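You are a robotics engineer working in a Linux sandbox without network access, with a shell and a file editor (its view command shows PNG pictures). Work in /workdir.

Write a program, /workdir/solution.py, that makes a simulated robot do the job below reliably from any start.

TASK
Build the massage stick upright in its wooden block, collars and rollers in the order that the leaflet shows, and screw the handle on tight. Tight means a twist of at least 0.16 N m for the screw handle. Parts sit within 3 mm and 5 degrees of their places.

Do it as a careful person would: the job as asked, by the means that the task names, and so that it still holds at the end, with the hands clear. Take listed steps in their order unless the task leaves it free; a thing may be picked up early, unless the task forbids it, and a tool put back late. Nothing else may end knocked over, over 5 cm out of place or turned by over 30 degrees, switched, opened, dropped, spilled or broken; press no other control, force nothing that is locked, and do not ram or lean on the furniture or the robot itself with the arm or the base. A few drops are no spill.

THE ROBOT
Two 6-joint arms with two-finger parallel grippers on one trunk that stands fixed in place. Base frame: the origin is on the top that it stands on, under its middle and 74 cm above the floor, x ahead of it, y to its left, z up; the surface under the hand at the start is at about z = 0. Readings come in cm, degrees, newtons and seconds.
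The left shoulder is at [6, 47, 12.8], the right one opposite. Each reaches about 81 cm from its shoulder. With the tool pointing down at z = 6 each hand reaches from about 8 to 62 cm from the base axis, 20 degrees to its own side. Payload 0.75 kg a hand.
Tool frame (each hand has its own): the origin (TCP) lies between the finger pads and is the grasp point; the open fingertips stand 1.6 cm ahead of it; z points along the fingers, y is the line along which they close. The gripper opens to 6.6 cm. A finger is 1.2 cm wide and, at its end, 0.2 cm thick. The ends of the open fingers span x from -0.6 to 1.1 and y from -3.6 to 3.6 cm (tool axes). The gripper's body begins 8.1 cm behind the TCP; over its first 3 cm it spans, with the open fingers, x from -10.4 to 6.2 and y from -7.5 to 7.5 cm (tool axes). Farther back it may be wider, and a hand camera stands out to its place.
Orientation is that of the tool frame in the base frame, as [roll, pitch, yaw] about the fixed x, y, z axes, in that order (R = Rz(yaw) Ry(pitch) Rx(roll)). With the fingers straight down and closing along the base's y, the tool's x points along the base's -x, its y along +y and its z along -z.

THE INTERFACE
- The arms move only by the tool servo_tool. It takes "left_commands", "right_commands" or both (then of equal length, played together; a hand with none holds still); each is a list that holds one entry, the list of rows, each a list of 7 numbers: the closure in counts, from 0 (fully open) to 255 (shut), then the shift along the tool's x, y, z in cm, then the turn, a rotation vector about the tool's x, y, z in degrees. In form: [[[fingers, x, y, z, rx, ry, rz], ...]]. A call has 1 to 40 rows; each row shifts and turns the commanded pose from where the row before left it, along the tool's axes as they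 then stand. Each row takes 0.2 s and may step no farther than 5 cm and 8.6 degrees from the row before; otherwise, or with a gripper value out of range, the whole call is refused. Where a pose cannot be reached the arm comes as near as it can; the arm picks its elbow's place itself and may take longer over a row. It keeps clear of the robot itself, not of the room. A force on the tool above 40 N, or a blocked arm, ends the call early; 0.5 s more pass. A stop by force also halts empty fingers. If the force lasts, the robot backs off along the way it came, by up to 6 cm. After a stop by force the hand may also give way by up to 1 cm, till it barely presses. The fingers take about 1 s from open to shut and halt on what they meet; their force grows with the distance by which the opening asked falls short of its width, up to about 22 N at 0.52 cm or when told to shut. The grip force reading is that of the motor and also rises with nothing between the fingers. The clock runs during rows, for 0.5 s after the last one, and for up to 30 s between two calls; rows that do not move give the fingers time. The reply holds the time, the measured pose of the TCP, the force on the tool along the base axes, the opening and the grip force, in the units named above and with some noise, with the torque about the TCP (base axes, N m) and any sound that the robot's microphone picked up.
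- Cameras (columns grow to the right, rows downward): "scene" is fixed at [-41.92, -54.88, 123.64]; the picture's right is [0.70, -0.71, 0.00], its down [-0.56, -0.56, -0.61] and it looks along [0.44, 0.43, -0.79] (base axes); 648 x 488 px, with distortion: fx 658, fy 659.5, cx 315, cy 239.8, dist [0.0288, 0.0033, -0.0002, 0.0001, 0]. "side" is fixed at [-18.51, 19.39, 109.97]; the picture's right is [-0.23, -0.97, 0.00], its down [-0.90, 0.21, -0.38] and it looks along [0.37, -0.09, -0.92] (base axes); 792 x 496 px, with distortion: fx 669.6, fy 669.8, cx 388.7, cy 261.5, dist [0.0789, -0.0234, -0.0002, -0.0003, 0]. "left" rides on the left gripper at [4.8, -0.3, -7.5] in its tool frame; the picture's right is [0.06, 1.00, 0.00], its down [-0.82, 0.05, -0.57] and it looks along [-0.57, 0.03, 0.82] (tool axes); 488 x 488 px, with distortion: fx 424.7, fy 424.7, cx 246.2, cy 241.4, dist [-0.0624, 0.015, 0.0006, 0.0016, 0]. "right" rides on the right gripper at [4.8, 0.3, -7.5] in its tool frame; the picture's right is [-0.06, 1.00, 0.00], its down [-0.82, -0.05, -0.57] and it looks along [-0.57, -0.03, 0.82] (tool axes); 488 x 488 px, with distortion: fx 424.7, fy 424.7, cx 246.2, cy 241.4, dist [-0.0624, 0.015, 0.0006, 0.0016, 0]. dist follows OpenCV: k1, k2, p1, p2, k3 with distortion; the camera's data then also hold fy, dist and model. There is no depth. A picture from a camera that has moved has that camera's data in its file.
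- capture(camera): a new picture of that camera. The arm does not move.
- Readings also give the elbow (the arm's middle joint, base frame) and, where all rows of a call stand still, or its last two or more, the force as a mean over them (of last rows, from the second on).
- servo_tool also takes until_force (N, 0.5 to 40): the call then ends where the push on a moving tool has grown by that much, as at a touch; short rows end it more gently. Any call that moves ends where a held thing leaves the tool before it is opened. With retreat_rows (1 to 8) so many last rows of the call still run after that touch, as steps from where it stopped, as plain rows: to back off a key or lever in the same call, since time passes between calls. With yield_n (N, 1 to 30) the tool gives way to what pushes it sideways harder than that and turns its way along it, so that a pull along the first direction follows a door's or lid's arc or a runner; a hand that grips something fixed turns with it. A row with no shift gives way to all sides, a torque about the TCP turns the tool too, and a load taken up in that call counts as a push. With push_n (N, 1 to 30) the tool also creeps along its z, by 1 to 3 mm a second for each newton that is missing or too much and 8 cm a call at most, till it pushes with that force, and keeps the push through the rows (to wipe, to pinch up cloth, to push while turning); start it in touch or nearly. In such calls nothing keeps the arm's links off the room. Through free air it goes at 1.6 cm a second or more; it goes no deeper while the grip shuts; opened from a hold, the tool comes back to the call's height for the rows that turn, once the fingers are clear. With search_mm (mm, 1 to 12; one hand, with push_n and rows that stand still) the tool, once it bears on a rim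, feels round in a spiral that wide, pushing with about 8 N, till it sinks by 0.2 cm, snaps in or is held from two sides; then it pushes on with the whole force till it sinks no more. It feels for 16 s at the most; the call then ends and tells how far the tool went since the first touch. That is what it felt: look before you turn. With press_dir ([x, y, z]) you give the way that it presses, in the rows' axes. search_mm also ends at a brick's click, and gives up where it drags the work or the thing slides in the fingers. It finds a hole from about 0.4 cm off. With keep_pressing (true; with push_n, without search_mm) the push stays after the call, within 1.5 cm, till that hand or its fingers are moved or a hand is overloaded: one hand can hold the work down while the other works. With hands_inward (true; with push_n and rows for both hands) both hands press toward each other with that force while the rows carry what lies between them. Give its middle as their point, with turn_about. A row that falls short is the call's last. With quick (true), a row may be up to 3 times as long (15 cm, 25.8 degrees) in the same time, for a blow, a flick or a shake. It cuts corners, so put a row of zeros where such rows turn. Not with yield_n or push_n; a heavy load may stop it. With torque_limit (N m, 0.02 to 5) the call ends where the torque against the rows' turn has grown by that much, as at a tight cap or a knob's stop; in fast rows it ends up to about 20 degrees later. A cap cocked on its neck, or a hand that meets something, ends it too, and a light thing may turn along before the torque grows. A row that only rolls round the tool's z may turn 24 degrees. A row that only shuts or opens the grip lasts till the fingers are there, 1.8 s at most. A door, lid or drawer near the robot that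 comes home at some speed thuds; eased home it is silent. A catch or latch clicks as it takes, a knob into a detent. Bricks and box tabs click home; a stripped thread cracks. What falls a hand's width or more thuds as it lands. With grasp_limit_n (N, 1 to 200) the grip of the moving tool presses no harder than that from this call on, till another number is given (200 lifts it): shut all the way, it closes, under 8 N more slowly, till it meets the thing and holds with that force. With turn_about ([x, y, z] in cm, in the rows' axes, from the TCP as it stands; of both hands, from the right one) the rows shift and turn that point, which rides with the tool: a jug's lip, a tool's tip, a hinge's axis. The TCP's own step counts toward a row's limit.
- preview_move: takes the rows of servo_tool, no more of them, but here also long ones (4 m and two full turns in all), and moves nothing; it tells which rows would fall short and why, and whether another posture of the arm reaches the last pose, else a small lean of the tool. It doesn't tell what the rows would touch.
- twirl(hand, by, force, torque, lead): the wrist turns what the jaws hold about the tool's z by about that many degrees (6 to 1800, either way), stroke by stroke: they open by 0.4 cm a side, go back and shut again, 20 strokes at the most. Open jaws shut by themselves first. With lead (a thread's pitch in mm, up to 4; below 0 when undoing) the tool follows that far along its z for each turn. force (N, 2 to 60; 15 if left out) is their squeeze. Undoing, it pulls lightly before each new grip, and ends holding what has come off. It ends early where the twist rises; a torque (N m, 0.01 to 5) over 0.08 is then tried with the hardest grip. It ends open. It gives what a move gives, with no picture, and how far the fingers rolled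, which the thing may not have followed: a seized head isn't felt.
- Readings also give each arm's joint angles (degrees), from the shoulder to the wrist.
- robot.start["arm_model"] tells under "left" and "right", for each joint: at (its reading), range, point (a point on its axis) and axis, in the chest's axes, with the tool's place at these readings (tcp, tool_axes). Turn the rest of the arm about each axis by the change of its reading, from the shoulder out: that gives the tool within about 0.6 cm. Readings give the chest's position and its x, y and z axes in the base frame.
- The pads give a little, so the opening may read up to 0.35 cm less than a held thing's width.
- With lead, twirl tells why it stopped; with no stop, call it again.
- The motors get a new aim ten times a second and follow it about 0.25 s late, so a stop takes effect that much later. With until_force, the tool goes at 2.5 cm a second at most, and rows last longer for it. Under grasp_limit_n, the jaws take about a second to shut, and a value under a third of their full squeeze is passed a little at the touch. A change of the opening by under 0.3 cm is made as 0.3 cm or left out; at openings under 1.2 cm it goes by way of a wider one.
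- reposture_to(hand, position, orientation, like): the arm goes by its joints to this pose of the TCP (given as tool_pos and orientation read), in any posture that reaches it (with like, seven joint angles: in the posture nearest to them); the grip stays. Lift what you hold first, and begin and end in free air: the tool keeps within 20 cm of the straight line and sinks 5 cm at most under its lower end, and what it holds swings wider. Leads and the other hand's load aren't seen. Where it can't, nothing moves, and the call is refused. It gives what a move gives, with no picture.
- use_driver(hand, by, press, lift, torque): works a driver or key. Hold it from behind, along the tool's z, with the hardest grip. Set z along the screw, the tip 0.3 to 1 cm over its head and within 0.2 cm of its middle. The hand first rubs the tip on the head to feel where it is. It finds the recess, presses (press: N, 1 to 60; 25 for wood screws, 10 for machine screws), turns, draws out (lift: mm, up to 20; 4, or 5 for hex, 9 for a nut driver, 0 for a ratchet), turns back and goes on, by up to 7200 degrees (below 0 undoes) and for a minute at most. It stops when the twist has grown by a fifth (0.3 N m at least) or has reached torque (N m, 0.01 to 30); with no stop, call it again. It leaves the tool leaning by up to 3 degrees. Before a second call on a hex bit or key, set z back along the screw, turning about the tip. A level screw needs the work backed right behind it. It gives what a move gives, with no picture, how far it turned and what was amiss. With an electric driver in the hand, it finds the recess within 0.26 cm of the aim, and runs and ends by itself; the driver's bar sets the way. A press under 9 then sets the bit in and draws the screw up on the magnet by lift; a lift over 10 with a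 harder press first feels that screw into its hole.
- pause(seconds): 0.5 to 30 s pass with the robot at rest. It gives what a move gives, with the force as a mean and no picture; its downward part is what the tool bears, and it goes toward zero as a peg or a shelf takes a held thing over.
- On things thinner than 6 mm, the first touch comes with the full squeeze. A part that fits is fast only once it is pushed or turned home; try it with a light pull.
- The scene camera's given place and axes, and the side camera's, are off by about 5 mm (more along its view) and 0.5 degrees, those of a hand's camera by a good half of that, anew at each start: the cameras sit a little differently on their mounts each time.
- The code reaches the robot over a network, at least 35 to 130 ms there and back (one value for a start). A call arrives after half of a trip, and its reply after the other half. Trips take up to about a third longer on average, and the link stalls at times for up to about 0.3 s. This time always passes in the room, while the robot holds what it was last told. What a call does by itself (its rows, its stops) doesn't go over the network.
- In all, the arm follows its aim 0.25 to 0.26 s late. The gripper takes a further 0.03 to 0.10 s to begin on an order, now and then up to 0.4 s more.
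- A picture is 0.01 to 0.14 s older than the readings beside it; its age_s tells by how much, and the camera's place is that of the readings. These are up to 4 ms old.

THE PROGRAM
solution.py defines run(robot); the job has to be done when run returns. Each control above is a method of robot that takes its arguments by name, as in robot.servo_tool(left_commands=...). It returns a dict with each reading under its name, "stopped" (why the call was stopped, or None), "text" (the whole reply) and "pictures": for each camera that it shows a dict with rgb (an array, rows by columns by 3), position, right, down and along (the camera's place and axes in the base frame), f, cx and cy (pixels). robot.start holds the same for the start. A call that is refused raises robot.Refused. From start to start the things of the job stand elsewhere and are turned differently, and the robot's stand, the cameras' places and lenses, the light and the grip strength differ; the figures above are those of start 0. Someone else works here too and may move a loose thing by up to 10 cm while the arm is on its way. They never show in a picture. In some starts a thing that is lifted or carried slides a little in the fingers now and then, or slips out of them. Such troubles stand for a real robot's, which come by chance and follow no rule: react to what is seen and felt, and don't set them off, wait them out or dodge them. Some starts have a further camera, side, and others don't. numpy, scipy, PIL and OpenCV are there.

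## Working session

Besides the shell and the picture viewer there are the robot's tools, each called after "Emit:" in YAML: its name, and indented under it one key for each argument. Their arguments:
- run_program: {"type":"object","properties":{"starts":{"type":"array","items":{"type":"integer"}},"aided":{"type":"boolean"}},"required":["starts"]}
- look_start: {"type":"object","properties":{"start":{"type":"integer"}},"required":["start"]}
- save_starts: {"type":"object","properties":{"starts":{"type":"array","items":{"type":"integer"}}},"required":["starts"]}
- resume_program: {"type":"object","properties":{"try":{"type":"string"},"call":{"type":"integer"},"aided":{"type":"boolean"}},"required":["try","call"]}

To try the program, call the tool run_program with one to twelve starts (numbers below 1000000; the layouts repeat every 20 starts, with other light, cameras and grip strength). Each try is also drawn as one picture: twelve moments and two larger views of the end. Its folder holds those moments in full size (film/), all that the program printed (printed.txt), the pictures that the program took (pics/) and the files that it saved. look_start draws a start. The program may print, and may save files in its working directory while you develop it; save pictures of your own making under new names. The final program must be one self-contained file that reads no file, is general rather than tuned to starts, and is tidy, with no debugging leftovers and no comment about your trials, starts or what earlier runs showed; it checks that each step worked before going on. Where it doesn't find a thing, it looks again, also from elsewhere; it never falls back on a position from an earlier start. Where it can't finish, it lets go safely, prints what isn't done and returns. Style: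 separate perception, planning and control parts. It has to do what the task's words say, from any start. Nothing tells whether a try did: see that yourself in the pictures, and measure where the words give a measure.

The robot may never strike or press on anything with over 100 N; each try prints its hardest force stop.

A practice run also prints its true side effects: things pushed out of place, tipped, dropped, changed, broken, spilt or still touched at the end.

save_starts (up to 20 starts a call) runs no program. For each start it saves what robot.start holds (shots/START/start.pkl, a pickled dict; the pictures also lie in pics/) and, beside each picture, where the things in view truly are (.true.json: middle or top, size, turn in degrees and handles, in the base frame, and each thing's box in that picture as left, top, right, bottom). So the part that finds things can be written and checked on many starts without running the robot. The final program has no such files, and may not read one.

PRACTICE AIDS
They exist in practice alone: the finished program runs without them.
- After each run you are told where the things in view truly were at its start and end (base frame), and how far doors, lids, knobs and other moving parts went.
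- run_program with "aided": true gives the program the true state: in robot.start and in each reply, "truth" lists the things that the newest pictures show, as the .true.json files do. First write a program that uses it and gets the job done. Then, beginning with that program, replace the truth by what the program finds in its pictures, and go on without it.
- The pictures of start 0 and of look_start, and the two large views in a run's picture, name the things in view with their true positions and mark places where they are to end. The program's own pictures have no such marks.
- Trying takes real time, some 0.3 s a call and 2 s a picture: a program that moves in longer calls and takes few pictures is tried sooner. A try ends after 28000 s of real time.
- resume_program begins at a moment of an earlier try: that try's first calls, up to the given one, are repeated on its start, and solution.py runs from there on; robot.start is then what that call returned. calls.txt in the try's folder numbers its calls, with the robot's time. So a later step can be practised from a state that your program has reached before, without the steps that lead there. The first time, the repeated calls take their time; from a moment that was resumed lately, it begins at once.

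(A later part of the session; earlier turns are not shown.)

```bash
cd /workdir && sed -n 1,480p src/b_perception.py
```

```text
# ======================================================================================
# Perception
# ======================================================================================

SHAPES = {kind: [lathe(piece) for piece in pieces] for kind, pieces in PROFILES.items()}
OPEN = 6.6
PAD = np.array([0.3, 0.0, 0.6])
# The finger on the tool's +y side, from its inner face; first the two corners of its tip.
FINGER = np.array([(0.96, 0, 1.35), (0, 0, 1.4), (-0.85, 0, -6.3), (2.6, 1.7, -5), (-2.3, 2.4, -5)])


def fingers(width):
    return [(FINGER + [0, width / 2, 0]) * [1, side, 1] for side in (-1, 1)]


def surface(part):
    return carry(pose(part.centre, basis(part.axis)), np.vstack(SHAPES[part.kind]))


def wood_colour(pictures):
    """The table's colour as one camera shows it."""
    rgb = np.vstack([picture["rgb"][::4, ::4].reshape(-1, 3) for picture in pictures]) + 4.0
    red, blue = np.log(rgb[:, 0] / rgb[:, 1]), np.log(rgb[:, 2] / rgb[:, 1])
    wood = (red > 0.18) & (red < 0.55) & (blue < -0.26) & (blue > -0.8) & (rgb[:, 1] > 40)
    if wood.mean() < 0.03:
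        raise Setback("the camera does not show the table")
    return np.median(rgb[wood], 0)


def sample(image, pixels):
    """The image between its pixels; zero outside it."""
    flat = np.asarray(pixels, np.float32).reshape(1, -1, 2)
    image = np.asarray(image, np.float32)
    runs = [cv2.remap(image, flat[:, k:k + 30000], None, cv2.INTER_LINEAR)[0] for k in range(0, flat.shape[1], 30000)]
    return np.concatenate(runs).reshape(np.shape(pixels)[:-1] + image.shape[2:])


def blobs(mask, least):
    """The pixels of each connected patch of the mask."""
    mask = cv2.morphologyEx(mask.astype(np.uint8), cv2.MORPH_OPEN, np.ones((3, 3)))
    count, labels, stats, _ = cv2.connectedComponentsWithStats(mask)
    return [np.argwhere(labels == k)[:, ::-1] for k in range(1, count) if stats[k, 4] >= least]


class View:
    """A picture with its camera's pose. Its colours are judged against the table's wood."""

    def __init__(self, picture, frame, wood):
        self.frame = frame
        self.focal = np.array([picture["f"], picture.get("fy", picture["f"])])
        self.middle = np.array([picture["cx"], picture["cy"]])
        self.dist = np.array(picture.get("dist", np.zeros(5)), float)
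        self.tint = (cv2.GaussianBlur(picture["rgb"].astype(np.float32), (0, 0), 0.8) + 4) / np.float32(wood)
        r, self.grey, b = cv2.split(self.tint)
        red, blue = np.log(r / self.grey), np.log(b / self.grey)
        self.cool = (self.grey + b - 2 * r) / (1 + self.grey)
        teal = -1.4 * red - blue > 0.35
        plain = np.where(teal, 0, 1.6 * blue - 1.2 * red)
        self.masks = {"orange": 1.6 * red - 1.8 * blue > 0.5, "teal": teal,
                      "pale": (plain > 0.45) & (self.grey > 0.55), "dark": (plain > 0.25) & (self.grey < 0.75)}
        self.masks["wood"] = ~np.any(list(self.masks.values()), 0)
        self.clear = np.ones(r.shape, np.uint8)
        self.rgb, self.wood = picture["rgb"], wood  #D
        self.dbg = []  #D

    @property
    def position(self):
        return self.frame[:3, 3]

    def contrast(self, colour):
        """An image in which things of that colour stand out brightly from wood."""
        if colour == "dark":
            return np.minimum(self.cool, 0.15) - np.minimum(self.grey, 1.0)
        return {"orange": -self.cool, "white": 0.3 * self.grey}.get(colour, self.cool)

    def project(self, points):
        local = (np.asarray(points, float) - self.position) @ self.frame[:3, :3]
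        depth = np.maximum(local[..., 2], 0.1)
        x, y = local[..., 0] / depth, local[..., 1] / depth
        k1, k2, p1, p2, k3 = self.dist
        r = np.minimum(x * x + y * y, 2.0)
        gain = 1 + r * (k1 + r * (k2 + r * k3)) + np.clip(2 * p1 * y + 2 * p2 * x, -0.1, 0.1)
        return np.stack([x * gain + p2 * r, y * gain + p1 * r], -1) * self.focal + self.middle

    def rays(self, pixels):
        flat = (np.asarray(pixels, float) - self.middle) / self.focal
        ideal = cv2.undistortPoints(flat.reshape(-1, 1, 2), np.eye(3), self.dist).reshape(flat.shape)
        return unit(np.concatenate([ideal, np.ones_like(ideal[..., :1])], -1)) @ self.frame[:3, :3].T

    def on_level(self, rays, height):
        return self.position + rays * (height - self.position[2]) / np.minimum(rays[..., 2:], -1e-3)

    def scale(self, point):
        """Pixels per cm at a point."""
        return self.focal[0] / max((point - self.position) @ self.frame[:3, 2], 3.0)

    def hide(self, points, margin=5):
        """Marks what lies behind a convex thing as not seen."""
        points = points[(points - self.position) @ self.frame[:3, 2] > -2.0]
        if len(points):
            hull = cv2.convexHull(np.int32(self.project(points)))
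            cv2.fillConvexPoly(self.clear, hull, 0)
            cv2.polylines(self.clear, [hull], True, 0, 2 * margin)

    def without(self, things):
        view = copy(self)
        view.clear = self.clear.copy()
        for points in things:
            view.hide(points, 1)
        return view


def share(views, colour, points):
    """For each point, the share of the views seeing it in which it has that colour."""
    hits, seen = 0.0, 0.3
    for view in views:
        both = sample(np.dstack([view.masks[colour] & view.clear, view.clear]), view.project(points))
        hits, seen = hits + both[..., 0], seen + both[..., 1]
    return hits / seen


def outline(view, part, count=90):
    """Points of the part that lie on its silhouette, and the outward normals there in the picture."""
    pieces = [carry(pose(part.centre, basis(part.axis)), piece) for piece in SHAPES[part.kind]]
    hulls = [piece[cv2.convexHull(np.float32(view.project(piece)), returnPoints=False)[:, 0]] for piece in pieces]
    polygons, points, normals = [view.project(hull) @ [1, 1j] for hull in hulls], [], []
    for hull in hulls:
        loop = np.vstack([hull, hull[:1]])
        length = np.r_[0, np.cumsum(norm(np.cross(np.diff(loop, axis=0), unit(hull - view.position))))]
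        before, here, after = (np.column_stack([np.interp((np.arange(count) + lead) / count * length[-1], length, c)
                                                for c in loop.T]) for lead in (0.1, 0.5, 0.9))
        keep, pixels = np.ones(count, bool), view.project(here) @ [1, 1j]
        for other, corners in zip(hulls, polygons):
            if other is not hull:
                keep &= np.imag((pixels[:, None] - corners) * np.conj(np.roll(corners, -1) - corners)).min(1) < 0
        points.append(here[keep])
        normals.append((unit(view.project(after) - view.project(before))[:, ::-1] * [1, -1])[keep])
    return np.vstack(points), np.vstack(normals)


def find_edges(layers, starts, normals, reach):
    """Along each normal, the steepest fall of the first layer that has the second on its inner side."""
    steps = np.arange(-reach - 3, reach + 2.01, 0.5)
    value, inside, clear = np.moveaxis(sample(layers, starts[:, None] + normals[:, None] * steps[:, None]), 2, 0)
    fall = value[:, 2:-6] - value[:, 8:]
    merit = fall * (inside[:, :-8] > 0.4) * (clear[:, 8:] > 0.9) * (1 - 0.3 * (steps[5:-3] / reach) ** 2)
    lines, best = np.arange(len(starts)), np.argmax(merit[:, 1:-1], 1) + 1
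    before, at, after = (fall[lines, best + k] for k in (-1, 0, 1))
    shift = np.clip(0.5 * (after - before) / np.maximum(2 * at - before - after, 1e-6), -1, 1)
    return starts + normals * (steps[5:-3][best] + 0.5 * shift)[:, None], merit[lines, best] > 0.06


def fit_part(view, part, turns=(), reach=0.7, colour=None, needed=0.35):
    """Moves a part, and turns it about the given axes, till its silhouette lies on the picture's edges.

    The quality of the result is the share of its visible outline on which edges were found; at
    least the needed share of the outline counts as visible.
    """
    own = COLOUR[part.kind]
    layers = np.float32(np.dstack([view.contrast(colour or own), view.masks[own] & view.clear, view.clear]))
    turns = np.reshape(turns, (-1, 3))
    for span in (reach, 0.6 * reach, 0.25, 0.15):
        points, normals = outline(view, part)
        pixels, scale = view.project(points), view.scale(part.centre)
        visible = sample(view.clear, pixels + 2 * normals) > 0.9
        edges, found = find_edges(layers, pixels, normals, max(2, round(span * scale)))
        found &= visible
        if found.sum() < 18:
            return Part(part.kind, part.centre, part.axis, 0.0)
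        points, normals, edges, centre = points[found], normals[found], edges[found], part.centre
        slack = 0.4 + scale * {"knobbly": 0.08, "handle": 0.03, "foot": 0.03}.get(part.kind, 0.012)

        def motion(x):
            return shifted(pivoted(np.eye(4), rotation(x[3:] @ turns), centre), x[:3])

        def misfit(x):
            return np.sum((view.project(carry(motion(x), points)) - edges) * normals, 1) / slack

        x = least_squares(lambda x: np.r_[misfit(x), 0.3 * x[:3], 0.1 * x[3:]], np.zeros(3 + len(turns)),
                          loss="soft_l1" if span == reach else "cauchy", ftol=1e-4).x
        part = part.moved(motion(x))
    part.quality = np.sum(np.abs(misfit(x)) < 2) / max(visible.sum(), needed * len(visible))
    view.dbg.append((edges, view.project(outline(view, part)[0])))  #D
    return part


def has_bore(view, part):
    face = part.centre + HALF[part.kind] * UP
    ring = sample(view.grey, view.project(face + lathe([(0, 1.05)], 12)))
    return sample(view.grey, view.project(face + lathe([(-0.15, 0.2)], 6))).min() < 0.8 * np.median(ring)


def bore_merit(view, ring):
    """How well the two rims of the bore's chamfer lie on edges of the picture."""
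    half = HALF[ring.kind] * np.sign(ring.axis @ (view.position - ring.centre))
    rims = [(z, radius + side) for side in (-0.05, 0.05) for z, radius in ((half, 0.71), (half - 0.15 * np.sign(half), 0.56))]
    inner, outer = sample(view.grey, view.project(carry(pose(ring.centre, basis(ring.axis)), lathe(rims)))).reshape(2, -1)
    return np.tanh(12 * np.abs(outer - inner) / (outer + inner + 0.1)).mean()


def fit_load(view, load):
    """A part between the fingers, which may have slid, and swung about the line from pad to pad."""
    def swung(part, angles, centre):
        return [part.moved(pivoted(np.eye(4), rotation(angle * view.tool[:3, 1]), centre)) for angle in angles]

    fits = [fit_part(view, guess, basis(guess.axis).T[:2] if load.kind == "handle" else ())
            for guess in swung(load, (0, -20, 20, -40, 40, -60, 60), carry(view.tool, PAD))]
    fit = max(fits, key=lambda fit: fit.quality)
    if load.kind == "handle":
        return fit if fit.quality > fits[0].quality + 0.1 else fits[0]
    for angles in (range(-80, 81, 2), range(-8, 9)):
        fit = fit_part(view, max(swung(fit, angles, fit.centre), key=lambda ring: bore_merit(view, ring)), reach=0.3)
    if HALF[load.kind] * norm(np.cross(fit.axis, load.axis)) < 0.1:
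        fit.axis = load.axis
    return fit


def guesses(kind, spots):
    """How parts of that kind may lie in a patch of their colour: for each part, the ways to try."""
    spread, ways = np.linalg.eigh(np.cov(spots.T))
    width, length = 4 * np.sqrt(np.abs(spread[1:])) / RADIUS[kind]
    centre, across, along = spots.mean(0), ways[:, 1], ways[:, 2]
    if kind == "handle":
        shifts, axes = (0,) if 1.4 < width < 4.7 and 4.6 < length < 11 else (), (along, -along)
    else:
        shifts, axes = () if width < 0.6 or length > 6 else (0,) if length < 3.4 else (-1, 1), (UP, across, along)
    return [[Part(kind, centre + shift * RADIUS[kind] * along, axis) for axis in axes] for shift in shifts]


def find_parts(view, kinds=RINGS + ("handle",), tolerance=0.08):
    """The parts on the table. Their distance, judged by their size, may be off by that share."""
    def best_fit(ways):
        fits = []
        for guess in ways:
            part = fit_part(view, guess, () if guess.upright else UP, needed=0.9)
            height = abs(part.centre[2] - part.rest) - (PLATE_TOP if part.centre[2] > part.rest else 0)
            plausible = has_bore(view, part) if part.upright else part.quality > (0.7 if part.kind == "handle" else 0.85)
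            if plausible and part.quality > 0.6 and height < tolerance * view.position[2]:
                if part.upright:
                    return [part]
                fits.append(part)
        return sorted(fits, key=lambda fit: fit.quality)[-1:]

    found = []
    for kind in kinds:
        for pixels in blobs(view.masks[COLOUR[kind]] & view.clear, 150):
            spots = view.on_level(view.rays(pixels[::1 + len(pixels) // 1500]), min(HALF[kind], RADIUS[kind]))
            found += [part for ways in guesses(kind, spots) for part in best_fit(ways)]
    return found


def find_foot(views, spots, stack_top):
    """Among spots on the table, the one where a slim column of that height hides the wood in every view."""
    heights = np.linspace(6.0, stack_top - 0.5, 6)
    around = share(views, "wood", spots[:, None] + lathe([(height, 4.0) for height in heights], 6)).mean(1)
    merits = around - 2 * share(views, "wood", spots[:, None] + grid([0], [0], heights)).max(1)
    log('foot', merits.max(), spots[np.argmax(merits)], np.max(merits * (norm(spots - spots[np.argmax(merits)]) > 4)))  #D
    if merits.max() < 0.4:
        return None
    peak = (merits > merits.max() - 0.1) & (norm(spots - spots[np.argmax(merits)]) < 3)
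    foot = Part("foot", spots[peak].mean(0) + FOOT_MIDDLE * UP, UP)
    if stack_top > STACK_FOOT:
        return foot
    fits = [(view, fit_part(view, foot, reach=1.2)) for view in views]
    places = [view.on_level(unit(fit.centre - view.position), FOOT_MIDDLE) for view, fit in fits if fit.quality > 0.5]
    return Part("foot", np.median(places, 0), UP) if places else None


def find_plate(views, foot):
    """The pose of the block's square plate, from the edges that surround the foot."""
    side = grid([PLATE_HALF - 0.4, PLATE_HALF + 0.7], np.arange(-5, 5.1), [PLATE_TOP]).reshape(2, -1, 3)

    def contrast(angle):
        rim = np.stack([side @ about(2, angle + 90 * k).T for k in range(4)], 1) + foot.centre * FLAT
        total = 0.0
        for view in views:
            pixels = view.project(rim)
            inner, outer = sample(view.grey / view.tint[..., 0], pixels)
            total += np.sum(np.where(np.abs(inner - outer) < 0.2, inner - outer, 0) * sample(view.clear, pixels).min(0))
        return total

    return pose(foot.centre * FLAT, about(2, max(np.arange(0, 90, 3.0), key=contrast)))


def page_points(places, spots):
    """Spots (across, up) of the leaflet's page for each place (x, y of its lower edge, facing)."""
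    across, up = np.transpose(spots)
    lean = np.radians(PAGE_LEAN)
    local = np.column_stack([-np.where(up > 0, up * np.sin(lean), up), across, np.maximum(up, 0) * np.cos(lean)])
    return local @ np.swapaxes(about(2, places[..., 2]), -1, -2) + (places * FLAT)[..., None, :]


def disc_merit(views, places, gap=0.6):
    dark = share(views, "dark", page_points(places, DISC + max(0.85 * DISC_RADIUS - gap, 0.5) * circle(10)))
    pale = share(views, "pale", page_points(places, DISC + (DISC_RADIUS + min(gap, 1.2)) * circle(10)))
    return np.mean(dark * pale, -1)


def find_leaflet(views, places):
    """The place at which the page's pale edge borders on wood and its dark disc on pale paper."""
    def merit(places, gap):
        edge = PAGE_WIDTH / 2
        inner, outer = (np.vstack([grid(np.linspace(-18, 18, 8), [way * gap]),
                                   grid([way * gap - edge, edge - way * gap], [2, 5, 8, 11])]) for way in (1, -1))
        pale = share(views, "pale", page_points(places, np.vstack([inner, grid([-10, 0, 10], [12, 22])])))
        rim = pale[:, :16] * share(views, "wood", page_points(places, outer))
        return (rim.mean(1) + 0.5 * disc_merit(views, places, gap)) * pale[:, 16:].mean(1)

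    middles = share(views, "pale", page_points(places, [(-12, 4), (8, 4), (-9, 14), (0, 14), (9, 14)])).mean(1)
    places = places[np.argsort(-middles)[:4000]]
    for gap, step in ((3.0, 1.0), (1.5, 0.4), (0.6, 0.15), (0.3, 0.0)):
        merits = merit(places, gap)
        best = places[np.argmax(merits)]
        places = best + grid(*[np.arange(-4, 5)] * 3) * step * [1, 1, 2]
    log('leaflet', best, merits.max(), disc_merit(views, best))  #D
    return best if merits.max() > 0.15 else None


def read_panel(view, place, middle):
    """The roller that the panel round that spot of the page adds, or None where the view does not show it."""
    window = view.project(page_points(place, middle + grid(*[np.linspace(-2.4, 2.4, 25)] * 2))).reshape(25, 25, 2)
    paper = sample(view.masks["pale"] & view.clear, window)
    if sample(view.clear, window).min() < 0.5 or paper[:, [0, -1]].mean() < 0.9:
        return None
    patch = sample(view.tint, window)
    patch = cv2.blur(patch / np.percentile(patch, 75, axis=(0, 1)), (7, 7)).reshape(-1, 3)
    red, green, _ = patch[np.argmin(patch.sum(1))]
    log('panel', middle, red, green)  #D
    if not 0.12 < green < 0.58:
        return None
    return "knobbly" if red > 1.28 * green else "ribbed" if red < 0.83 * green else "smooth"


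def read_roller(views, place, middle):
    """The roller that a panel adds, if that reading leads by two views."""
    votes = [read_panel(view, place, middle) for view in views]
    second, first = sorted(RINGS, key=votes.count)[-2:]
    return first if votes.count(first) >= votes.count(second) + 2 else None


def find_stud(view, guess):
    """The rod's tip, which shows from straight above as concentric edges."""
    offsets = 0.025 * grid(*[np.arange(-96, 97)] * 2, [0]).reshape(193, 193, 3)
    pixels = view.project(guess + offsets)
    across, along = np.gradient(sample(np.log(view.tint), pixels), 0.025, axis=(0, 1))
    slope = np.sum((across + 1j * along) ** 2, -1) * sample(view.clear, pixels)
    slope /= np.abs(slope) + 4.0
    spokes = offsets[72:-72, 72:-72] @ [1, 1j, 0]
    rims = sum(np.exp(-((np.abs(spokes) - radius) / 0.045) ** 2) for radius in (0.3, 0.4, 0.49))
    kernel = rims / rims.sum() * np.exp(2j * np.angle(spokes))
    merit = sum(cv2.filter2D(part(slope).copy(), -1, part(kernel).copy()) for part in (np.real, np.imag))
    merit *= norm(offsets) < 1.8
    stud = guess + offsets.reshape(-1, 3)[np.argmax(merit)]
    log('    stud', stud, stud - guess, merit.max())  #D
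    view.dbg.append((view.project(stud[None]), view.project(stud + lathe([(0, 0.7)], 24))))  #D
    return stud if merit.max() > 0.25 else None


def handle_gap(view, top):
    """The height of the handle's mouth over the collar whose upper face is at top; None without a handle.

    It is measured from the collar's lower edge to the dark groove over the handle's flange.
    """
    if share([view], "dark", top + grid([0], [0], np.arange(3, 9))).mean() < 0.5:
        return None
    heights = np.arange(-2.2, 4.2, 0.025)
    fronts = top + about(2, np.arange(-15, 16, 3)) @ unit((view.position - top) * FLAT) * RADIUS["collar"]
    _, green, blue = sample(np.log(view.tint), view.project(fronts[:, None] + heights[:, None] * UP)).mean(0).T
    collar = heights[4 + np.argmax((blue[8:] - blue[:-8]) * (heights[4:-4] < -0.2))]
    gaps = heights[8:] - collar - 2.07
    return gaps[np.argmax(np.where(np.abs(gaps - GAP_SEATED) < 1.0, green[:-8] - 3 * green[8:], -np.inf))]


def lies_on_stack(view, place):
    """Whether a view from the side shows the ring at that place of the rod."""
    fit = fit_part(view, place, reach=0.9, colour="white" if place.kind == "collar" else None)
    sight = fit.centre - view.position
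    centre = view.position + sight * norm((place.centre - view.position) * FLAT) / norm(sight * FLAT)
    face = share([view], COLOUR[place.kind], centre + lathe([(HALF[place.kind], RADIUS[place.kind] - 0.45)], 16))
    log('    on stack', fit.quality, centre - place.centre, face.mean() * 1.3)  #D
    return abs(centre[2] - place.centre[2]) < 0.7 and face.mean() > 0.5


def find_fingertips(views):
    """The pixels of the two open fingers' foremost corners, from what is dark in all of the views."""
    dark = np.percentile([view.grey - view.cool for view in views], 75, axis=0) < 0.65
    height, width = dark.shape
    tips = []
    for side in (1, -1):
        patches = [p for p in blobs(dark, height * width // 50) if side * (p[:, 0].mean() - width / 2) < 0]
        if not patches:
            raise Setback("the camera does not show its fingers")
        pixels = max(patches, key=len)
        tips.append(pixels[np.argmax(pixels @ [0.7 * side, -1])])
    return np.array(tips)


class Calibration:
    """Where an arm's tool and camera truly are, given what its motors read."""

    # Expected sizes of: joint offsets, joint sag under load, the camera's shift and turn on its mount.
    SPREAD = np.array([1.5, 1.5, 1.5, 4, 3, 3, 1e-3, 0.1, 0.2, 1, 1, 1e-3, 0.3, 0.3, 0.3, 0.4, 0.4, 0.4])

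    def __init__(self, chain, mount):
        self.chain, self.nominal = chain, mount
        self.errors = np.zeros(len(self.SPREAD))
        self.tip_rays = None
        self.sightings = []

    @property
    def mount(self):
        return pose(self.errors[12:15]) @ self.nominal @ pose(np.zeros(3), rotation(self.errors[15:]))

    def true(self, read):
        return read + self.errors[:6] - self.errors[6:12] * self.chain.load(read)

    def read(self, true):
        return 2 * true - self.true(true)

    def camera(self, read):
        return self.chain.tool(self.true(read)) @ self.mount

    def note(self, read, view, parts):
        self.sightings += [(read, carry(np.linalg.inv(view.frame), part.centre), RINGS.index(part.kind))
                           for part in parts if part.kind in RINGS and part.upright and part.quality > 0.75]

    def set_tips(self, rays):
        """Places the camera on its mount by the directions in which it sees the fingertips."""
        def misfit(errors):
            self.errors = errors
            return self.own_misfit()

        self.tip_rays = rays
        self.errors = least_squares(misfit, 0 * self.errors).x

    def own_misfit(self):
        tips = carry(np.linalg.inv(self.mount), [finger[0] for finger in fingers(OPEN)])
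        return np.r_[self.errors / self.SPREAD, np.ravel(unit(tips) - self.tip_rays) / 0.004]


def calibrate(calibrations, radii):
    """Adjusts the arms till each ring lies on the table, and at one place, in all its sightings.

    Sightings closer together than a radius count as one ring; the radii are tried in turn.
    """
    reads = [np.array([sighting[0] for sighting in c.sightings]).reshape(-1, 6) for c in calibrations]
    if sum(map(len, reads)) < 6:
        raise Setback("too few of the parts are in sight")
    local, kinds = (np.array([sighting[k] for c in calibrations for sighting in c.sightings]) for k in (1, 2))
    rest, noise = np.array([HALF[kind] for kind in RINGS])[kinds], 0.04 + 0.0015 * norm(local)

    def landed(x):
        for c, errors in zip(calibrations, np.split(x[len(RINGS):], len(calibrations))):
            c.errors = errors * c.SPREAD
        cameras = np.concatenate([c.camera(read) for c, read in zip(calibrations, reads)])
        sights = np.einsum("nij,nj->ni", cameras[:, :3, :3], local)
        stretch = (rest - cameras[:, 2, 3]) / sights[:, 2]
        return cameras[:, :2, 3] + sights[:, :2] * stretch[:, None], stretch - 1 - 0.015 * x[kinds]

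    def misfit(x):
        spots, stretch = landed(x)
        seen = np.r_[np.ravel((spots - mean @ spots) / noise[:, None]), stretch / 0.012]
        tamed = np.sign(seen) * 2 * np.sqrt(np.log1p(seen ** 2 / 4))
        return np.concatenate([tamed, x[:len(RINGS)]] + [c.own_misfit() for c in calibrations])

    x = np.concatenate([np.zeros(len(RINGS))] + [c.errors / c.SPREAD for c in calibrations])
    for radius in radii:
        spots = landed(x)[0]
        mean = ((norm(spots[:, None] - spots) <= radius) & (kinds[:, None] == kinds)) / noise ** 2
        mean /= mean.sum(1, keepdims=True)
        x = least_squares(misfit, x, ftol=1e-4).x
    landed(x)
    spots, stretch = landed(x)  #D
    log('calib', len(kinds), 'size', 0.015 * x[:4] * 100, 'xy med/90', np.percentile(norm(spots - mean @ spots), [50, 90]), 'range%', 100 * np.median(np.abs(stretch)))  #D
    for c in calibrations: log('   ', c.errors)  #D
```

```bash
cd /workdir && cat src/c_planning.py src/d_control.py
```

```text
# ======================================================================================
# Planning
# ======================================================================================

# Balls (x, y, z, radius) in the tool frame: one finger from its inner face, and the rest of the hand.
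FINGER_BALLS = np.array([(0.5, 0.15, 0.9, 0.55), (0.3, 0.4, -0.6, 0.9), (0.1, 0.8, -2.4, 1.4), (0, 1.1, -4.6, 2.0)])
HAND_BALLS = np.array([(-8.9, 0, -11.6, 3.0), (-5.5, 0, -12.5, 2.2), (4.9, 0, -8, 1.6), (-1, 0, -12, 3.2),
                       (-0.7, 0, -16, 3.5), (0, 0, -20, 4.5)] + [(-0.5, y, -8.3, 2.2) for y in (-5.5, -2, 2, 5.5)])
APPROACH, RETREAT = 9.0, 7.0
# The handle in the frame of the hand that turns it.
TURNING_GRIP = Part("handle", PAD + hand_axes(0, 60)[2], hand_axes(0, 60)[2])


def from_segment(points, a, b):
    along = np.clip(np.sum((points - a) * (b - a), -1) / np.maximum(norm(b - a) ** 2, 1e-9), 0, 1)
    return norm(points - a - along[..., None] * (b - a))


def capsule(a, b, radius):
    return lambda points: from_segment(points, np.asarray(a, float), np.asarray(b, float)) - radius


def outside(gaps):
    return norm(np.maximum(gaps, 0)) + np.minimum(gaps.max(-1), 0)


def drum(centre, radius, top):
    return lambda points: outside(np.stack([norm((points - centre) * FLAT) - radius, points[..., 2] - top], -1))


def box(frame, half):
    return lambda points: outside(np.abs((points - frame[:3, 3]) @ frame[:3, :3]) - half)


def easel(place):
    facing = about(2, place[2])
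    middle, top = page_points(place, [(0, PAGE_HEIGHT / 2), (0, PAGE_HEIGHT)])
    return [box(pose(middle, facing @ about(1, -PAGE_LEAN)), (0.6, PAGE_WIDTH / 2, PAGE_HEIGHT / 2)),
            box(pose(place * FLAT - EASEL_DEPTH / 2 * facing[:, 0], facing), (EASEL_DEPTH / 2, PAGE_WIDTH / 2, 0.6)),
            box(pose(top * FLAT - 2 * facing[:, 0], facing), (3.0, PAGE_WIDTH / 2, top[2]))]


def distance(obstacles, points):
    return np.min([obstacle(points) for obstacle in obstacles], 0)


def opening(kind):
    return 2 * RADIUS[kind] + 2.0


def backed(tool, length):
    return tool @ pose([0.0, 0.0, -length])


class Scene:
    """What is known of the things on the table."""

    def __init__(self, shoulders):
        self.fixtures = [drum(np.zeros(3), 4.8, 6.0), capsule((0, 0, 6), (0, 0, 9), 3.6),
                         capsule((0, 0, 8), (-15, 0, 55), 2.4), capsule((-11, -5, 66), (-11, 5, 66), 8.0)]
        for shoulder in shoulders:
            self.fixtures += [drum(shoulder, 10.6, 0.8), drum(shoulder, 6.3, 9.0), drum(shoulder, 5.0, 16.0),
                              box(pose(shoulder * FLAT - [14, 0, 0]), (6.5, 5.5, 6.5))]
        self.bases = [lathe([(0, 4.8), (5, 4.8), (9, 3.6)], 16)]
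        self.bases += [shoulder * FLAT + lathe(profile, 16) for shoulder in shoulders
                       for profile in ([(0, 10.6), (0.8, 10.6)], [(0, 6.3), (9, 6.3), (16, 5)])]
        self.parts, self.stack = [], []
        self.foot = self.plate = self.stud = self.leaflet = None
        self.mapped = False

    @property
    def rod_axis(self):
        return unit(self.stud - self.foot.centre)

    @property
    def stack_top(self):
        return STACK_FOOT + sum(2 * HALF[kind] for kind in self.stack)

    def loose(self, kind):
        return [part for part in self.parts if part.kind == kind]

    def on_rod(self, height):
        return self.stud + (height - STUD_TOP) * self.rod_axis

    def stick(self):
        return [capsule(self.foot.centre, self.on_rod(STUD_TOP - 0.6), 1.0),
                capsule(self.foot.centre, self.on_rod(self.stack_top - 1.2), 2.3)]

    def obstacles(self, without=None):
        """Everything to keep clear of, without one part or without the "stick"."""
        found = list(self.fixtures)
        for part in self.parts:
            if not isinstance(without, Part) or norm(part.centre - without.centre) > 1.5:
                reach = max(HALF[part.kind] - 1.2, 0) * part.axis
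                found.append(drum(part.centre, RADIUS[part.kind], part.centre[2] + part.rest) if part.upright
                             else capsule(part.centre - reach, part.centre + reach, 2.2))
        if self.foot is not None:
            found += [box(self.plate, (PLATE_HALF, PLATE_HALF, PLATE_TOP)),
                      drum(self.foot.centre, SOCKET_RADIUS, SOCKET_TOP)] + (self.stick() if without != "stick" else [])
        return found + (easel(self.leaflet) if self.leaflet is not None else [])

    def screen(self, view):
        """The view without the robot's bases, the stick and the leaflet."""
        stick = [np.vstack([self.on_rod(z) + lathe([(0, radius)], 12) for z in heights]) for radius, heights in
                 ((1.9, (SOCKET_TOP, STACK_FOOT)), (2.3, (STACK_FOOT, self.stack_top)), (1.1, (STACK_FOOT, STUD_TOP)))]
        page = page_points(self.leaflet, grid((-PAGE_WIDTH / 2, PAGE_WIDTH / 2), (0, PAGE_HEIGHT)))
        return view.without(self.bases + stick + [page])

    def shows(self, view, spots):
        """For each spot of the table, whether the view shows all round it."""
        return sample(self.screen(view).clear, view.project(spots[:, None] + lathe([(0, 1.5), (0, 5)], 8))).min(1) > 0.5

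    def take_in(self, view):
        """Drops the parts in whose place the view shows bare wood, and adds those that it shows."""
        def gone(part):
            return share([view], "wood", part.centre + lathe([(0, 1.0)], 8)).mean() > 0.54

        self.parts = [part for part in self.parts if not gone(part)]
        seen = find_parts(self.screen(view))
        for part in sorted(seen, key=lambda part: part.quality):
            level = PLATE_TOP * (np.abs(carry(np.linalg.inv(self.plate), part.centre)[:2]).max() < PLATE_HALF)
            part = Part(part.kind, view.on_level(unit(part.centre - view.position), level + part.rest),
                        part.axis, part.quality)
            rivals = [other for other in self.parts if norm(other.centre - part.centre) < 2.8]
            if distance(self.fixtures, part.centre + 1.5 * UP) > 0 and all(r.quality < part.quality + 0.15 for r in rivals):
                self.parts = [other for other in self.parts if other not in rivals] + [part]
        return seen


class Planner:
    """Chooses postures and paths for an arm. An arm has a chain, a calibration, a posture and a load."""

    def __init__(self, scene, arms):
        self.scene, self.arms = scene, arms
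        self.random = np.random.default_rng(0)

    @staticmethod
    def balls(arm, q, load, width=OPEN):
        """The centres and radii of balls that cover the hand, its load and the arm, for each posture."""
        local = [HAND_BALLS] + [(FINGER_BALLS + [0, width / 2, 0, 0]) * [1, side, 1, 1] for side in (-1, 1)]
        if load is not None:
            reach = max(HALF[load.kind] - 1.2, 0)
            local += [[np.r_[load.centre + t * load.axis, RADIUS[load.kind] + 0.3] for t in np.linspace(-reach, reach, 4)]]
        local = np.vstack(local)
        elbow, wrist, tool, _ = arm.chain.links(q)
        links = [elbow + t * (wrist - elbow) for t in (0, 0.17, 0.34, 0.5, 0.67, 0.84)]
        links += [elbow + t * (arm.chain.shoulder - elbow) for t in (0.17, 0.34, 0.5)]
        hand = local[:, :3] @ np.swapaxes(tool[:, :3, :3], 1, 2) + tool[:, None, :3, 3]
        return np.hstack([hand, np.stack(links, 1)]), np.r_[local[:, 3], 6, 4.5, 4, 3.5, 3.5, 3.5, 6, 5, 4]

    def surroundings(self, arm, without=None):
        other = self.other(arm)
        centres, radii = self.balls(other, other.posture[None], other.load)
        return self.scene.obstacles(without) + [lambda points: (norm(points[..., None, :] - centres[0]) - radii).min(-1)]

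    def other(self, arm):
        return self.arms[1 - self.arms.index(arm)]

    def clearance(self, arm, q, load=None, without=None, floor=-np.inf):
        """The least gap between the arm and anything else, for each posture."""
        part = without if isinstance(without, Part) else load
        centres, radii = self.balls(arm, q, load, opening(part.kind) if part else OPEN)
        gaps = distance(self.surroundings(arm, without), centres) - radii
        heights = centres[..., 2] - radii
        table = np.minimum(heights[:, :len(HAND_BALLS)].min(1), heights[:, :-3].min(1) - floor)
        elbow, wrist = centres[:, -9], centres[:, 5]
        upper_arm = from_segment(centres[:, :-9], arm.chain.shoulder, elbow[:, None]) - radii[:-9] - 2.5
        forearm = 2 * (from_segment(centres[:, 0], elbow, wrist) - 5.8)
        return np.min([gaps.min(1), table, upper_arm.min(1), forearm], 0)

    def ranked(self, arm, options, load=None, without=None, least=0.4, spare=4.0):
        """Of the options (lists of tool poses), those the arm can take up, as (merit, option), the best first."""
        fit = []
        for option in options:
            q = np.array([arm.chain.solve(tool) for tool in option])
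            slack = arm.chain.slack(arm.calibration.read(q))
            if slack > spare and np.abs(np.diff(q, axis=0)).max(initial=0) < 100:
                gap = self.clearance(arm, q, load, without).min()
                if gap > least:
                    effort = np.abs(q[0] - arm.posture).max() / 400 + np.abs(q[:, 3]).max() / 300
                    fit.append((1.5 * np.sqrt(min(gap, 4.0)) + min(slack, 24) / 12 - effort, option))
        return sorted(fit, key=lambda entry: -entry[0])

    def path(self, arm, goal):
        """The corners of a free path in joint space, found in a roadmap whose edges are checked on demand."""
        chain, start = arm.chain, arm.posture
        floor = 0.0 if self.scene.mapped else STUD_TOP
        levers = np.radians([40, 45, 35, 15, 18, 6])
        ends = np.array([start, goal])
        end_gaps = self.clearance(arm, ends, arm.load, floor=floor) - 0.3

        def free(q):
            wanted = np.minimum(3.0, (end_gaps + 0.15 * norm((q[:, None] - ends) * levers)).min(1))
            ahead = chain.tool(q)[:, 0, 3]
            return (self.clearance(arm, q, arm.load, floor=floor) > wanted) & (ahead < 52) & (ahead > -14)

        lifted = [chain.solve(shifted(chain.tool(q), rise * UP)) for q in ends for rise in (4, 9, 16, 26)]
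        tucked = [np.r_[q[0], -25, 100, q[3:]] for q in ends]
        between = start + self.random.random((200, 1)) * (goal - start)
        nodes = np.vstack([lifted, tucked, between + self.random.normal(size=(200, 6)) * [22, 22, 25, 15, 18, 25]])
        nodes = np.vstack([ends, nodes[free(nodes) & [chain.slack(q) > 8 for q in nodes]]])
        cost = norm((nodes[:, None] - nodes) * levers) + 3.0
        while True:
            before = dijkstra(cost, indices=0, return_predecessors=True)[1]
            if before[1] < 0:
                raise NoWay("there is no free way for the arm")
            route = [1]
            while route[0]:
                route.insert(0, before[route[0]])
            for a, b in zip(route, route[1:]):
                if not free(np.linspace(nodes[a], nodes[b], int(cost[a, b] / 1.5))).all():
                    cost[a, b] = cost[b, a] = 0
                    break
            else:
                return nodes[route]

    def lookouts(self, arm, point, length, dips, azimuths=range(0, 360, 10)):
        """Tool poses from which the hand's camera has the point in plain sight, the best first."""
        obstacles, options = self.surroundings(arm), []
        for dip, azimuth in grid(dips, azimuths):
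            axes = about(2, azimuth - 90) @ about(0, -90 - dip)
            eye = point - length * axes[:, 2]
            if distance(obstacles, np.linspace(eye, point - 5 * axes[:, 2], 14)).min() > 0.5:
                cameras = [pose(eye, axes @ about(2, roll)) for roll in (0, 180)]
                options += [[camera @ np.linalg.inv(arm.calibration.mount)] for camera in cameras]
        return [option[0] for _, option in self.ranked(arm, options, arm.load, least=3.0)]

    def search_spots(self):
        """Spots that cover as much of the table as the hands can reach."""
        spots = grid(range(-9, 58, 6), range(-60, 61, 6), [1]) + self.random.uniform(-3, 3, 3) * FLAT
        reach = np.min([norm((spots - arm.chain.shoulder) * FLAT) for arm in self.arms], 0)
        return spots[(distance(self.scene.obstacles(), spots) > 0) & (reach < 64)]

    def grasps(self, arm, part, for_mounting=True):
        """Ways to take a part, as (merit, pose). For mounting, the camera gets to look down its axis."""
        if part.upright:
            angles = grid(range(0, 360, 10), (36, 26) if for_mounting else (30, 0, -30))
        else:
            sides = (0,) if for_mounting and part.kind == "handle" else (0, 180)
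            angles = [(heading(part.axis) + side + skew, tilt) for side in sides for skew in (0, -9, 9)
                      for tilt in ((-30,) if for_mounting else (-30, -15, 0, 15, 30))]
        options = []
        for azimuth, tilt in angles:
            axes = hand_axes(azimuth, tilt)
            tool = pose(part.centre - (part.kind == "handle") * part.axis - axes @ PAD, axes)
            low = carry(tool, FINGER[:2])[:, 2].min() - (part.centre[2] - part.rest)
            tool = backed(tool, max(0.3 - low, 0) / -axes[2, 2])
            options.append([backed(tool, APPROACH), backed(tool, 3.0), shifted(tool, 5 * UP), tool])
        found = [(merit - (0 if part.upright else 8 * abs(option[-1][:3, 1] @ part.axis)), option[-1])
                 for merit, option in self.ranked(arm, options, without=part)]
        return sorted(found, key=lambda entry: -entry[0])

    def over_rod(self, load, azimuth, height):
        """The tool pose that holds the load in line with the rod, its mouth at that height."""
        ahead = unit(UP - load.axis[2] * load.axis)
        axes = swing(UP, self.scene.rod_axis) @ about(2, azimuth) @ [ahead, np.cross(load.axis, ahead), load.axis]
        return pose(self.scene.on_rod(height) - axes @ load.mouth, axes)

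    def above_stud(self, arm, azimuth):
        """The tool pose in which the camera looks straight down the rod, past any load."""
        axes = hand_axes(azimuth, 55)
        return pose(self.scene.stud + 14.5 * UP - axes @ arm.calibration.mount[:3, 3], axes)

    def mountings(self, arm, load):
        """Azimuths from which the load can go on the rod, as (merit, azimuth); the handle needs room to turn."""
        tilt, leeway = (60, 14) if load.kind == "handle" else (30, 48)
        if load.axis @ hand_axes(0, tilt)[2] < np.cos(np.radians(leeway)) or norm(load.centre - PAD) > 2.5:
            return []
        options = []
        for azimuth in heading(self.scene.stud - arm.chain.shoulder) + np.arange(-90, 91, 5):
            turns = (0, 20, 40) if load.kind == "handle" else (0,)
            options.append([self.above_stud(arm, azimuth), self.over_rod(load, azimuth, STUD_TOP + 3)]
                           + [backed(self.over_rod(load, azimuth, STUD_TOP - 2), RETREAT)]
                           + [self.over_rod(load, azimuth - turn, STUD_TOP - 2) for turn in turns])
        return [(merit, heading(option[0][:3, 2])) for merit, option in self.ranked(arm, options, load, "stick", 1.5)]

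    def fetchings(self, parts):
        """The ways to bring one of the parts straight to the rod, as (merit, arm, part, grasp)."""
        found = []
        for arm, part in itertools.product(self.arms, parts):
            best = {}
            for merit, grasp in self.grasps(arm, part):
                tilt = round(grasp[2, 2], 2)
                if tilt not in best:
                    best[tilt] = self.mountings(arm, as_load(part, grasp))[:1]
                found += [(merit + 0.5 * ease, arm, part, grasp) for ease, _ in best[tilt]]
        return sorted(found, key=lambda entry: -entry[0])

    def set_downs(self, arm, load):
        """Tool poses that lay the load on the table, as flat as the hand can, where it is easy to fetch."""
        def hanging(tilt):
            return load.moved(pose(np.zeros(3), hand_axes(0, tilt)))

        lying = load.kind == "handle"
        tilt = (min if lying else max)(range(-44, 37, 2), key=lambda tilt: abs(hanging(tilt).axis[2]))
        low = min(surface(hanging(tilt))[:, 2].min(), (FINGER[:2] @ hand_axes(0, tilt)[2]).min() - 0.2)
        level = pose(-hanging(tilt).centre * FLAT - low * UP, hand_axes(0, tilt))
        spots = grid(np.arange(8, 38, 3), np.arange(-30, 31, 3), [0])
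        room = np.minimum(distance(self.scene.obstacles(), spots), 9) - 0.04 * norm(spots - [24, 0, 0])
        for spot in spots[np.argsort(-room)[:40:2]]:
            tools = [pose(spot, about(2, turn)) @ level for turn in range(0, 360, 30)]
            for _, (_, tool) in self.ranked(arm, [[shifted(tool, 6 * UP), tool] for tool in tools], load, least=1.5):
                if any(way[0] > 6 for way in self.fetchings([load.moved(tool).settled()])):
                    yield tool

    def stroke(self, arm, load, azimuth):
        """The widest range of azimuths round the given one through which the hand can turn the handle."""
        def end(step):
            reached = azimuth
            while abs(reached - azimuth) < 100 and self.ranked(
                    arm, [[self.over_rod(load, a, STUD_TOP - 1) for a in (reached, reached + 2 * step)]],
                    without="stick", least=2.0):
                reached += step
            return reached

        first, last = end(4), end(-4)
        spare = max(first - last - 100, 0) / 2
        return first - spare, last + spare

    def holds(self, arm):
        """Ways to hold the rod's own handle from the side, each as a pose before it and the pose at it."""
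        options = []
        for azimuth, tilt in grid(range(0, 360, 10), (-75, -62)):
            tool = backed(pose(self.scene.foot.centre - 0.4 * UP, hand_axes(azimuth, tilt)), 0.2)
            options.append([backed(tool, RETREAT), tool])
        return [option for _, option in self.ranked(arm, options, without="stick", least=0.3)]


def as_load(part, tool):
    """The part in the tool's frame; a ring's axis is taken to point to the camera's side."""
    load = part.moved(np.linalg.inv(tool))
    if load.kind != "handle" and load.axis @ [1, 0, -1] < 0:
        load.axis = -load.axis
    return load


# ======================================================================================
# Control
# ======================================================================================

SHUT = 255


def closure_for(width):
    return round(SHUT * (1 - width / OPEN))


def camera_pose(picture):
    axes = np.column_stack([picture[name] for name in ("right", "down", "along")])
    return pose(picture["position"], Rotation.from_matrix(axes).as_matrix())


class Link:
    """The robot and its newest readings."""

    def __init__(self, robot):
        self.robot, self.reply = robot, robot.start

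    def move(self, **arguments):
        try:
            self.reply = self.robot.servo_tool(**arguments)
        except self.robot.Refused as refusal:
            raise Setback(f"a move was refused: {refusal}") from refusal
        return self.reply["stopped"]


class Arm:
    """One arm, moved by where its tool truly is. Every move is told as a step from the measured pose."""

    def __init__(self, link, side):
        self.link, self.side = link, side
        self.chain = Chain(link.reply["arm_model"][side], link.reply["chest position"])
        self.calibration = Calibration(self.chain, np.linalg.inv(self.measured) @ camera_pose(self.picture()))
        self.closure, self.load, self.wood = 0, None, None

    def reading(self, name):
        return np.array(self.link.reply[f"{self.side}_{name}"], float)

    @property
    def measured(self):
        return pose(self.reading("tool_pos"), Rotation.from_euler("xyz", self.reading("orientation"), True).as_matrix())

    @property
    def posture(self):
        return self.calibration.true(self.chain.solve(self.measured))

    @property
    def tool(self):
        return self.chain.tool(self.posture)

    def picture(self):
        return self.link.robot.capture(camera=self.side)["pictures"][self.side]

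    def read_at(self, picture):
        return self.chain.solve(camera_pose(picture) @ np.linalg.inv(self.calibration.nominal))

    def view(self, picture, past_load=True):
        view = View(picture, self.calibration.camera(self.read_at(picture)), self.wood)
        view.tool = view.frame @ np.linalg.inv(self.calibration.mount)
        for finger in fingers(self.reading("grip_width") + 0.1 * (self.closure == SHUT)):
            view.hide(carry(view.tool, finger))
        if self.load and past_load:
            view.hide(surface(self.load.moved(view.tool)))
        seen_view(view)  #D
        return view

    def play(self, postures, **options):
        """Runs through the postures, one a row. Gives why the arm was stopped, or None."""
        tools = [self.measured] + list(self.chain.tool(self.calibration.read(np.array(postures))))
        steps = [np.linalg.inv(a) @ b for a, b in zip(tools, tools[1:])]
        rows = [[self.closure] + np.r_[step[:3, 3], rotation_vector(step[:3, :3])].round(3).tolist() for step in steps]
        for first in range(0, len(rows), 40):
            if stopped := self.link.move(**{f"{self.side}_commands": [rows[first:first + 40]]}, **options):
                return stopped
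        return None

    def rows(self, posture_at, step, turn):
        """Postures along a way from 0 to 1, so close that no row shifts or turns the tool too far."""
        count = 1
        while True:
            postures = np.array([posture_at(t) for t in np.linspace(0, 1, count + 1)])
            tools = self.chain.tool(postures)
            turns = norm(rotation_vector(np.swapaxes(tools[:-1, :3, :3], 1, 2) @ tools[1:, :3, :3]))
            excess = max(norm(np.diff(tools[:, :3, 3], axis=0)).max() / step, turns.max() / turn)
            if excess <= 1:
                return list(postures[1:])
            count = int(count * excess) + 1

    def sweep(self, corners):
        """Runs through the corners of a path in joint space, and a little way back if it is stopped."""
        postures = [q for a, b in zip(corners, corners[1:]) for q in self.rows(lambda t: a + t * (b - a), 3.0, 7.5)]
        stopped = self.play(postures)
        if stopped:
            passed = [corners[0]] + postures[:np.argmin(norm(postures - self.posture))]
            self.play(self.rows(lambda t: self.posture + t * (passed[-2:][0] - self.posture), 2.0, 6.0))
        self.expect_free(stopped)

    def rise(self, height):
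        """Leans back till the hand is that high."""
        goal = self.posture
        while self.chain.tool(goal)[2, 3] < height and goal[1] > -45:
            goal = goal - [0, 1, 0.3 * np.sign(goal[2] - 50), 0, 0.5 * np.sign(goal[4] - 100), 0]
        self.sweep([self.posture, goal])

    def straight(self, goal, step):
        start = self.tool
        shift, turn = goal[:3, 3] - start[:3, 3], rotation_vector(goal[:3, :3] @ start[:3, :3].T)
        return self.rows(lambda t: self.chain.solve(pose(start[:3, 3] + t * shift, rotation(t * turn) @ start[:3, :3])),
                         step, 6.0)

    def line(self, goal):
        self.expect_free(self.play(self.straight(goal, 2.0)))

    def arc(self, goal, centre, pace, **options):
        """Swings to the pose round an upright axis through the centre."""
        start = self.tool
        turn = rotation_vector(goal[:3, :3] @ start[:3, :3].T)
        drift = goal[:3, 3] - pivoted(start, rotation(turn), centre)[:3, 3]
        return self.play(self.rows(
            lambda t: self.chain.solve(shifted(pivoted(start, rotation(t * turn), centre), t * drift)), 2.0, pace), **options)

    def expect_free(self, stopped):
        if stopped:
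            raise Setback(f"the {self.side} arm was stopped: {stopped}")

    def miss(self, goal):
        return goal[:3, 3] - self.tool[:3, 3]

    def settle(self, goal, tolerance, tries=4):
        """Goes to the pose and steps on by what is missing, as the joints' friction holds the arm back."""
        for _ in range(tries):
            if norm(self.miss(goal)) < tolerance and norm(rotation_vector(goal[:3, :3].T @ self.tool[:3, :3])) < 2:
                break
            self.line(goal)
            log('      settle', self.miss(goal), self.chain.solve(goal) - self.posture)  #D

    def creep(self, goal, way, step, patience=1.3):
        """Closes in on the pose in short steps along a line. Gives how far short of it the arm was held up."""
        lag, stopped = 0.0, None
        while (left := self.miss(goal) @ way) > 0.08 and lag < patience and not stopped:
            stride, aside = min(step, left + 0.04), self.miss(goal) - left * way
            stopped = self.play(self.straight(shifted(goal, (stride - left) * way - 0.35 * aside), 0.3))
            lag = max(lag + stride - (left - self.miss(goal) @ way), 0)
            log('      creep', self.miss(goal) - (self.miss(goal) @ way) * way, round(self.miss(goal) @ way, 2), 'lag', round(lag, 2), self.reading('force'))  #D
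        return left

    def grip(self, closure, **options):
        self.closure = closure
        self.play([self.posture] * 3, **options)
        return self.reading("grip_width")

    def grips(self, kind):
        return self.closure == SHUT and -0.7 < self.reading("grip_width") - 2 * RADIUS[kind] < 0.25
```

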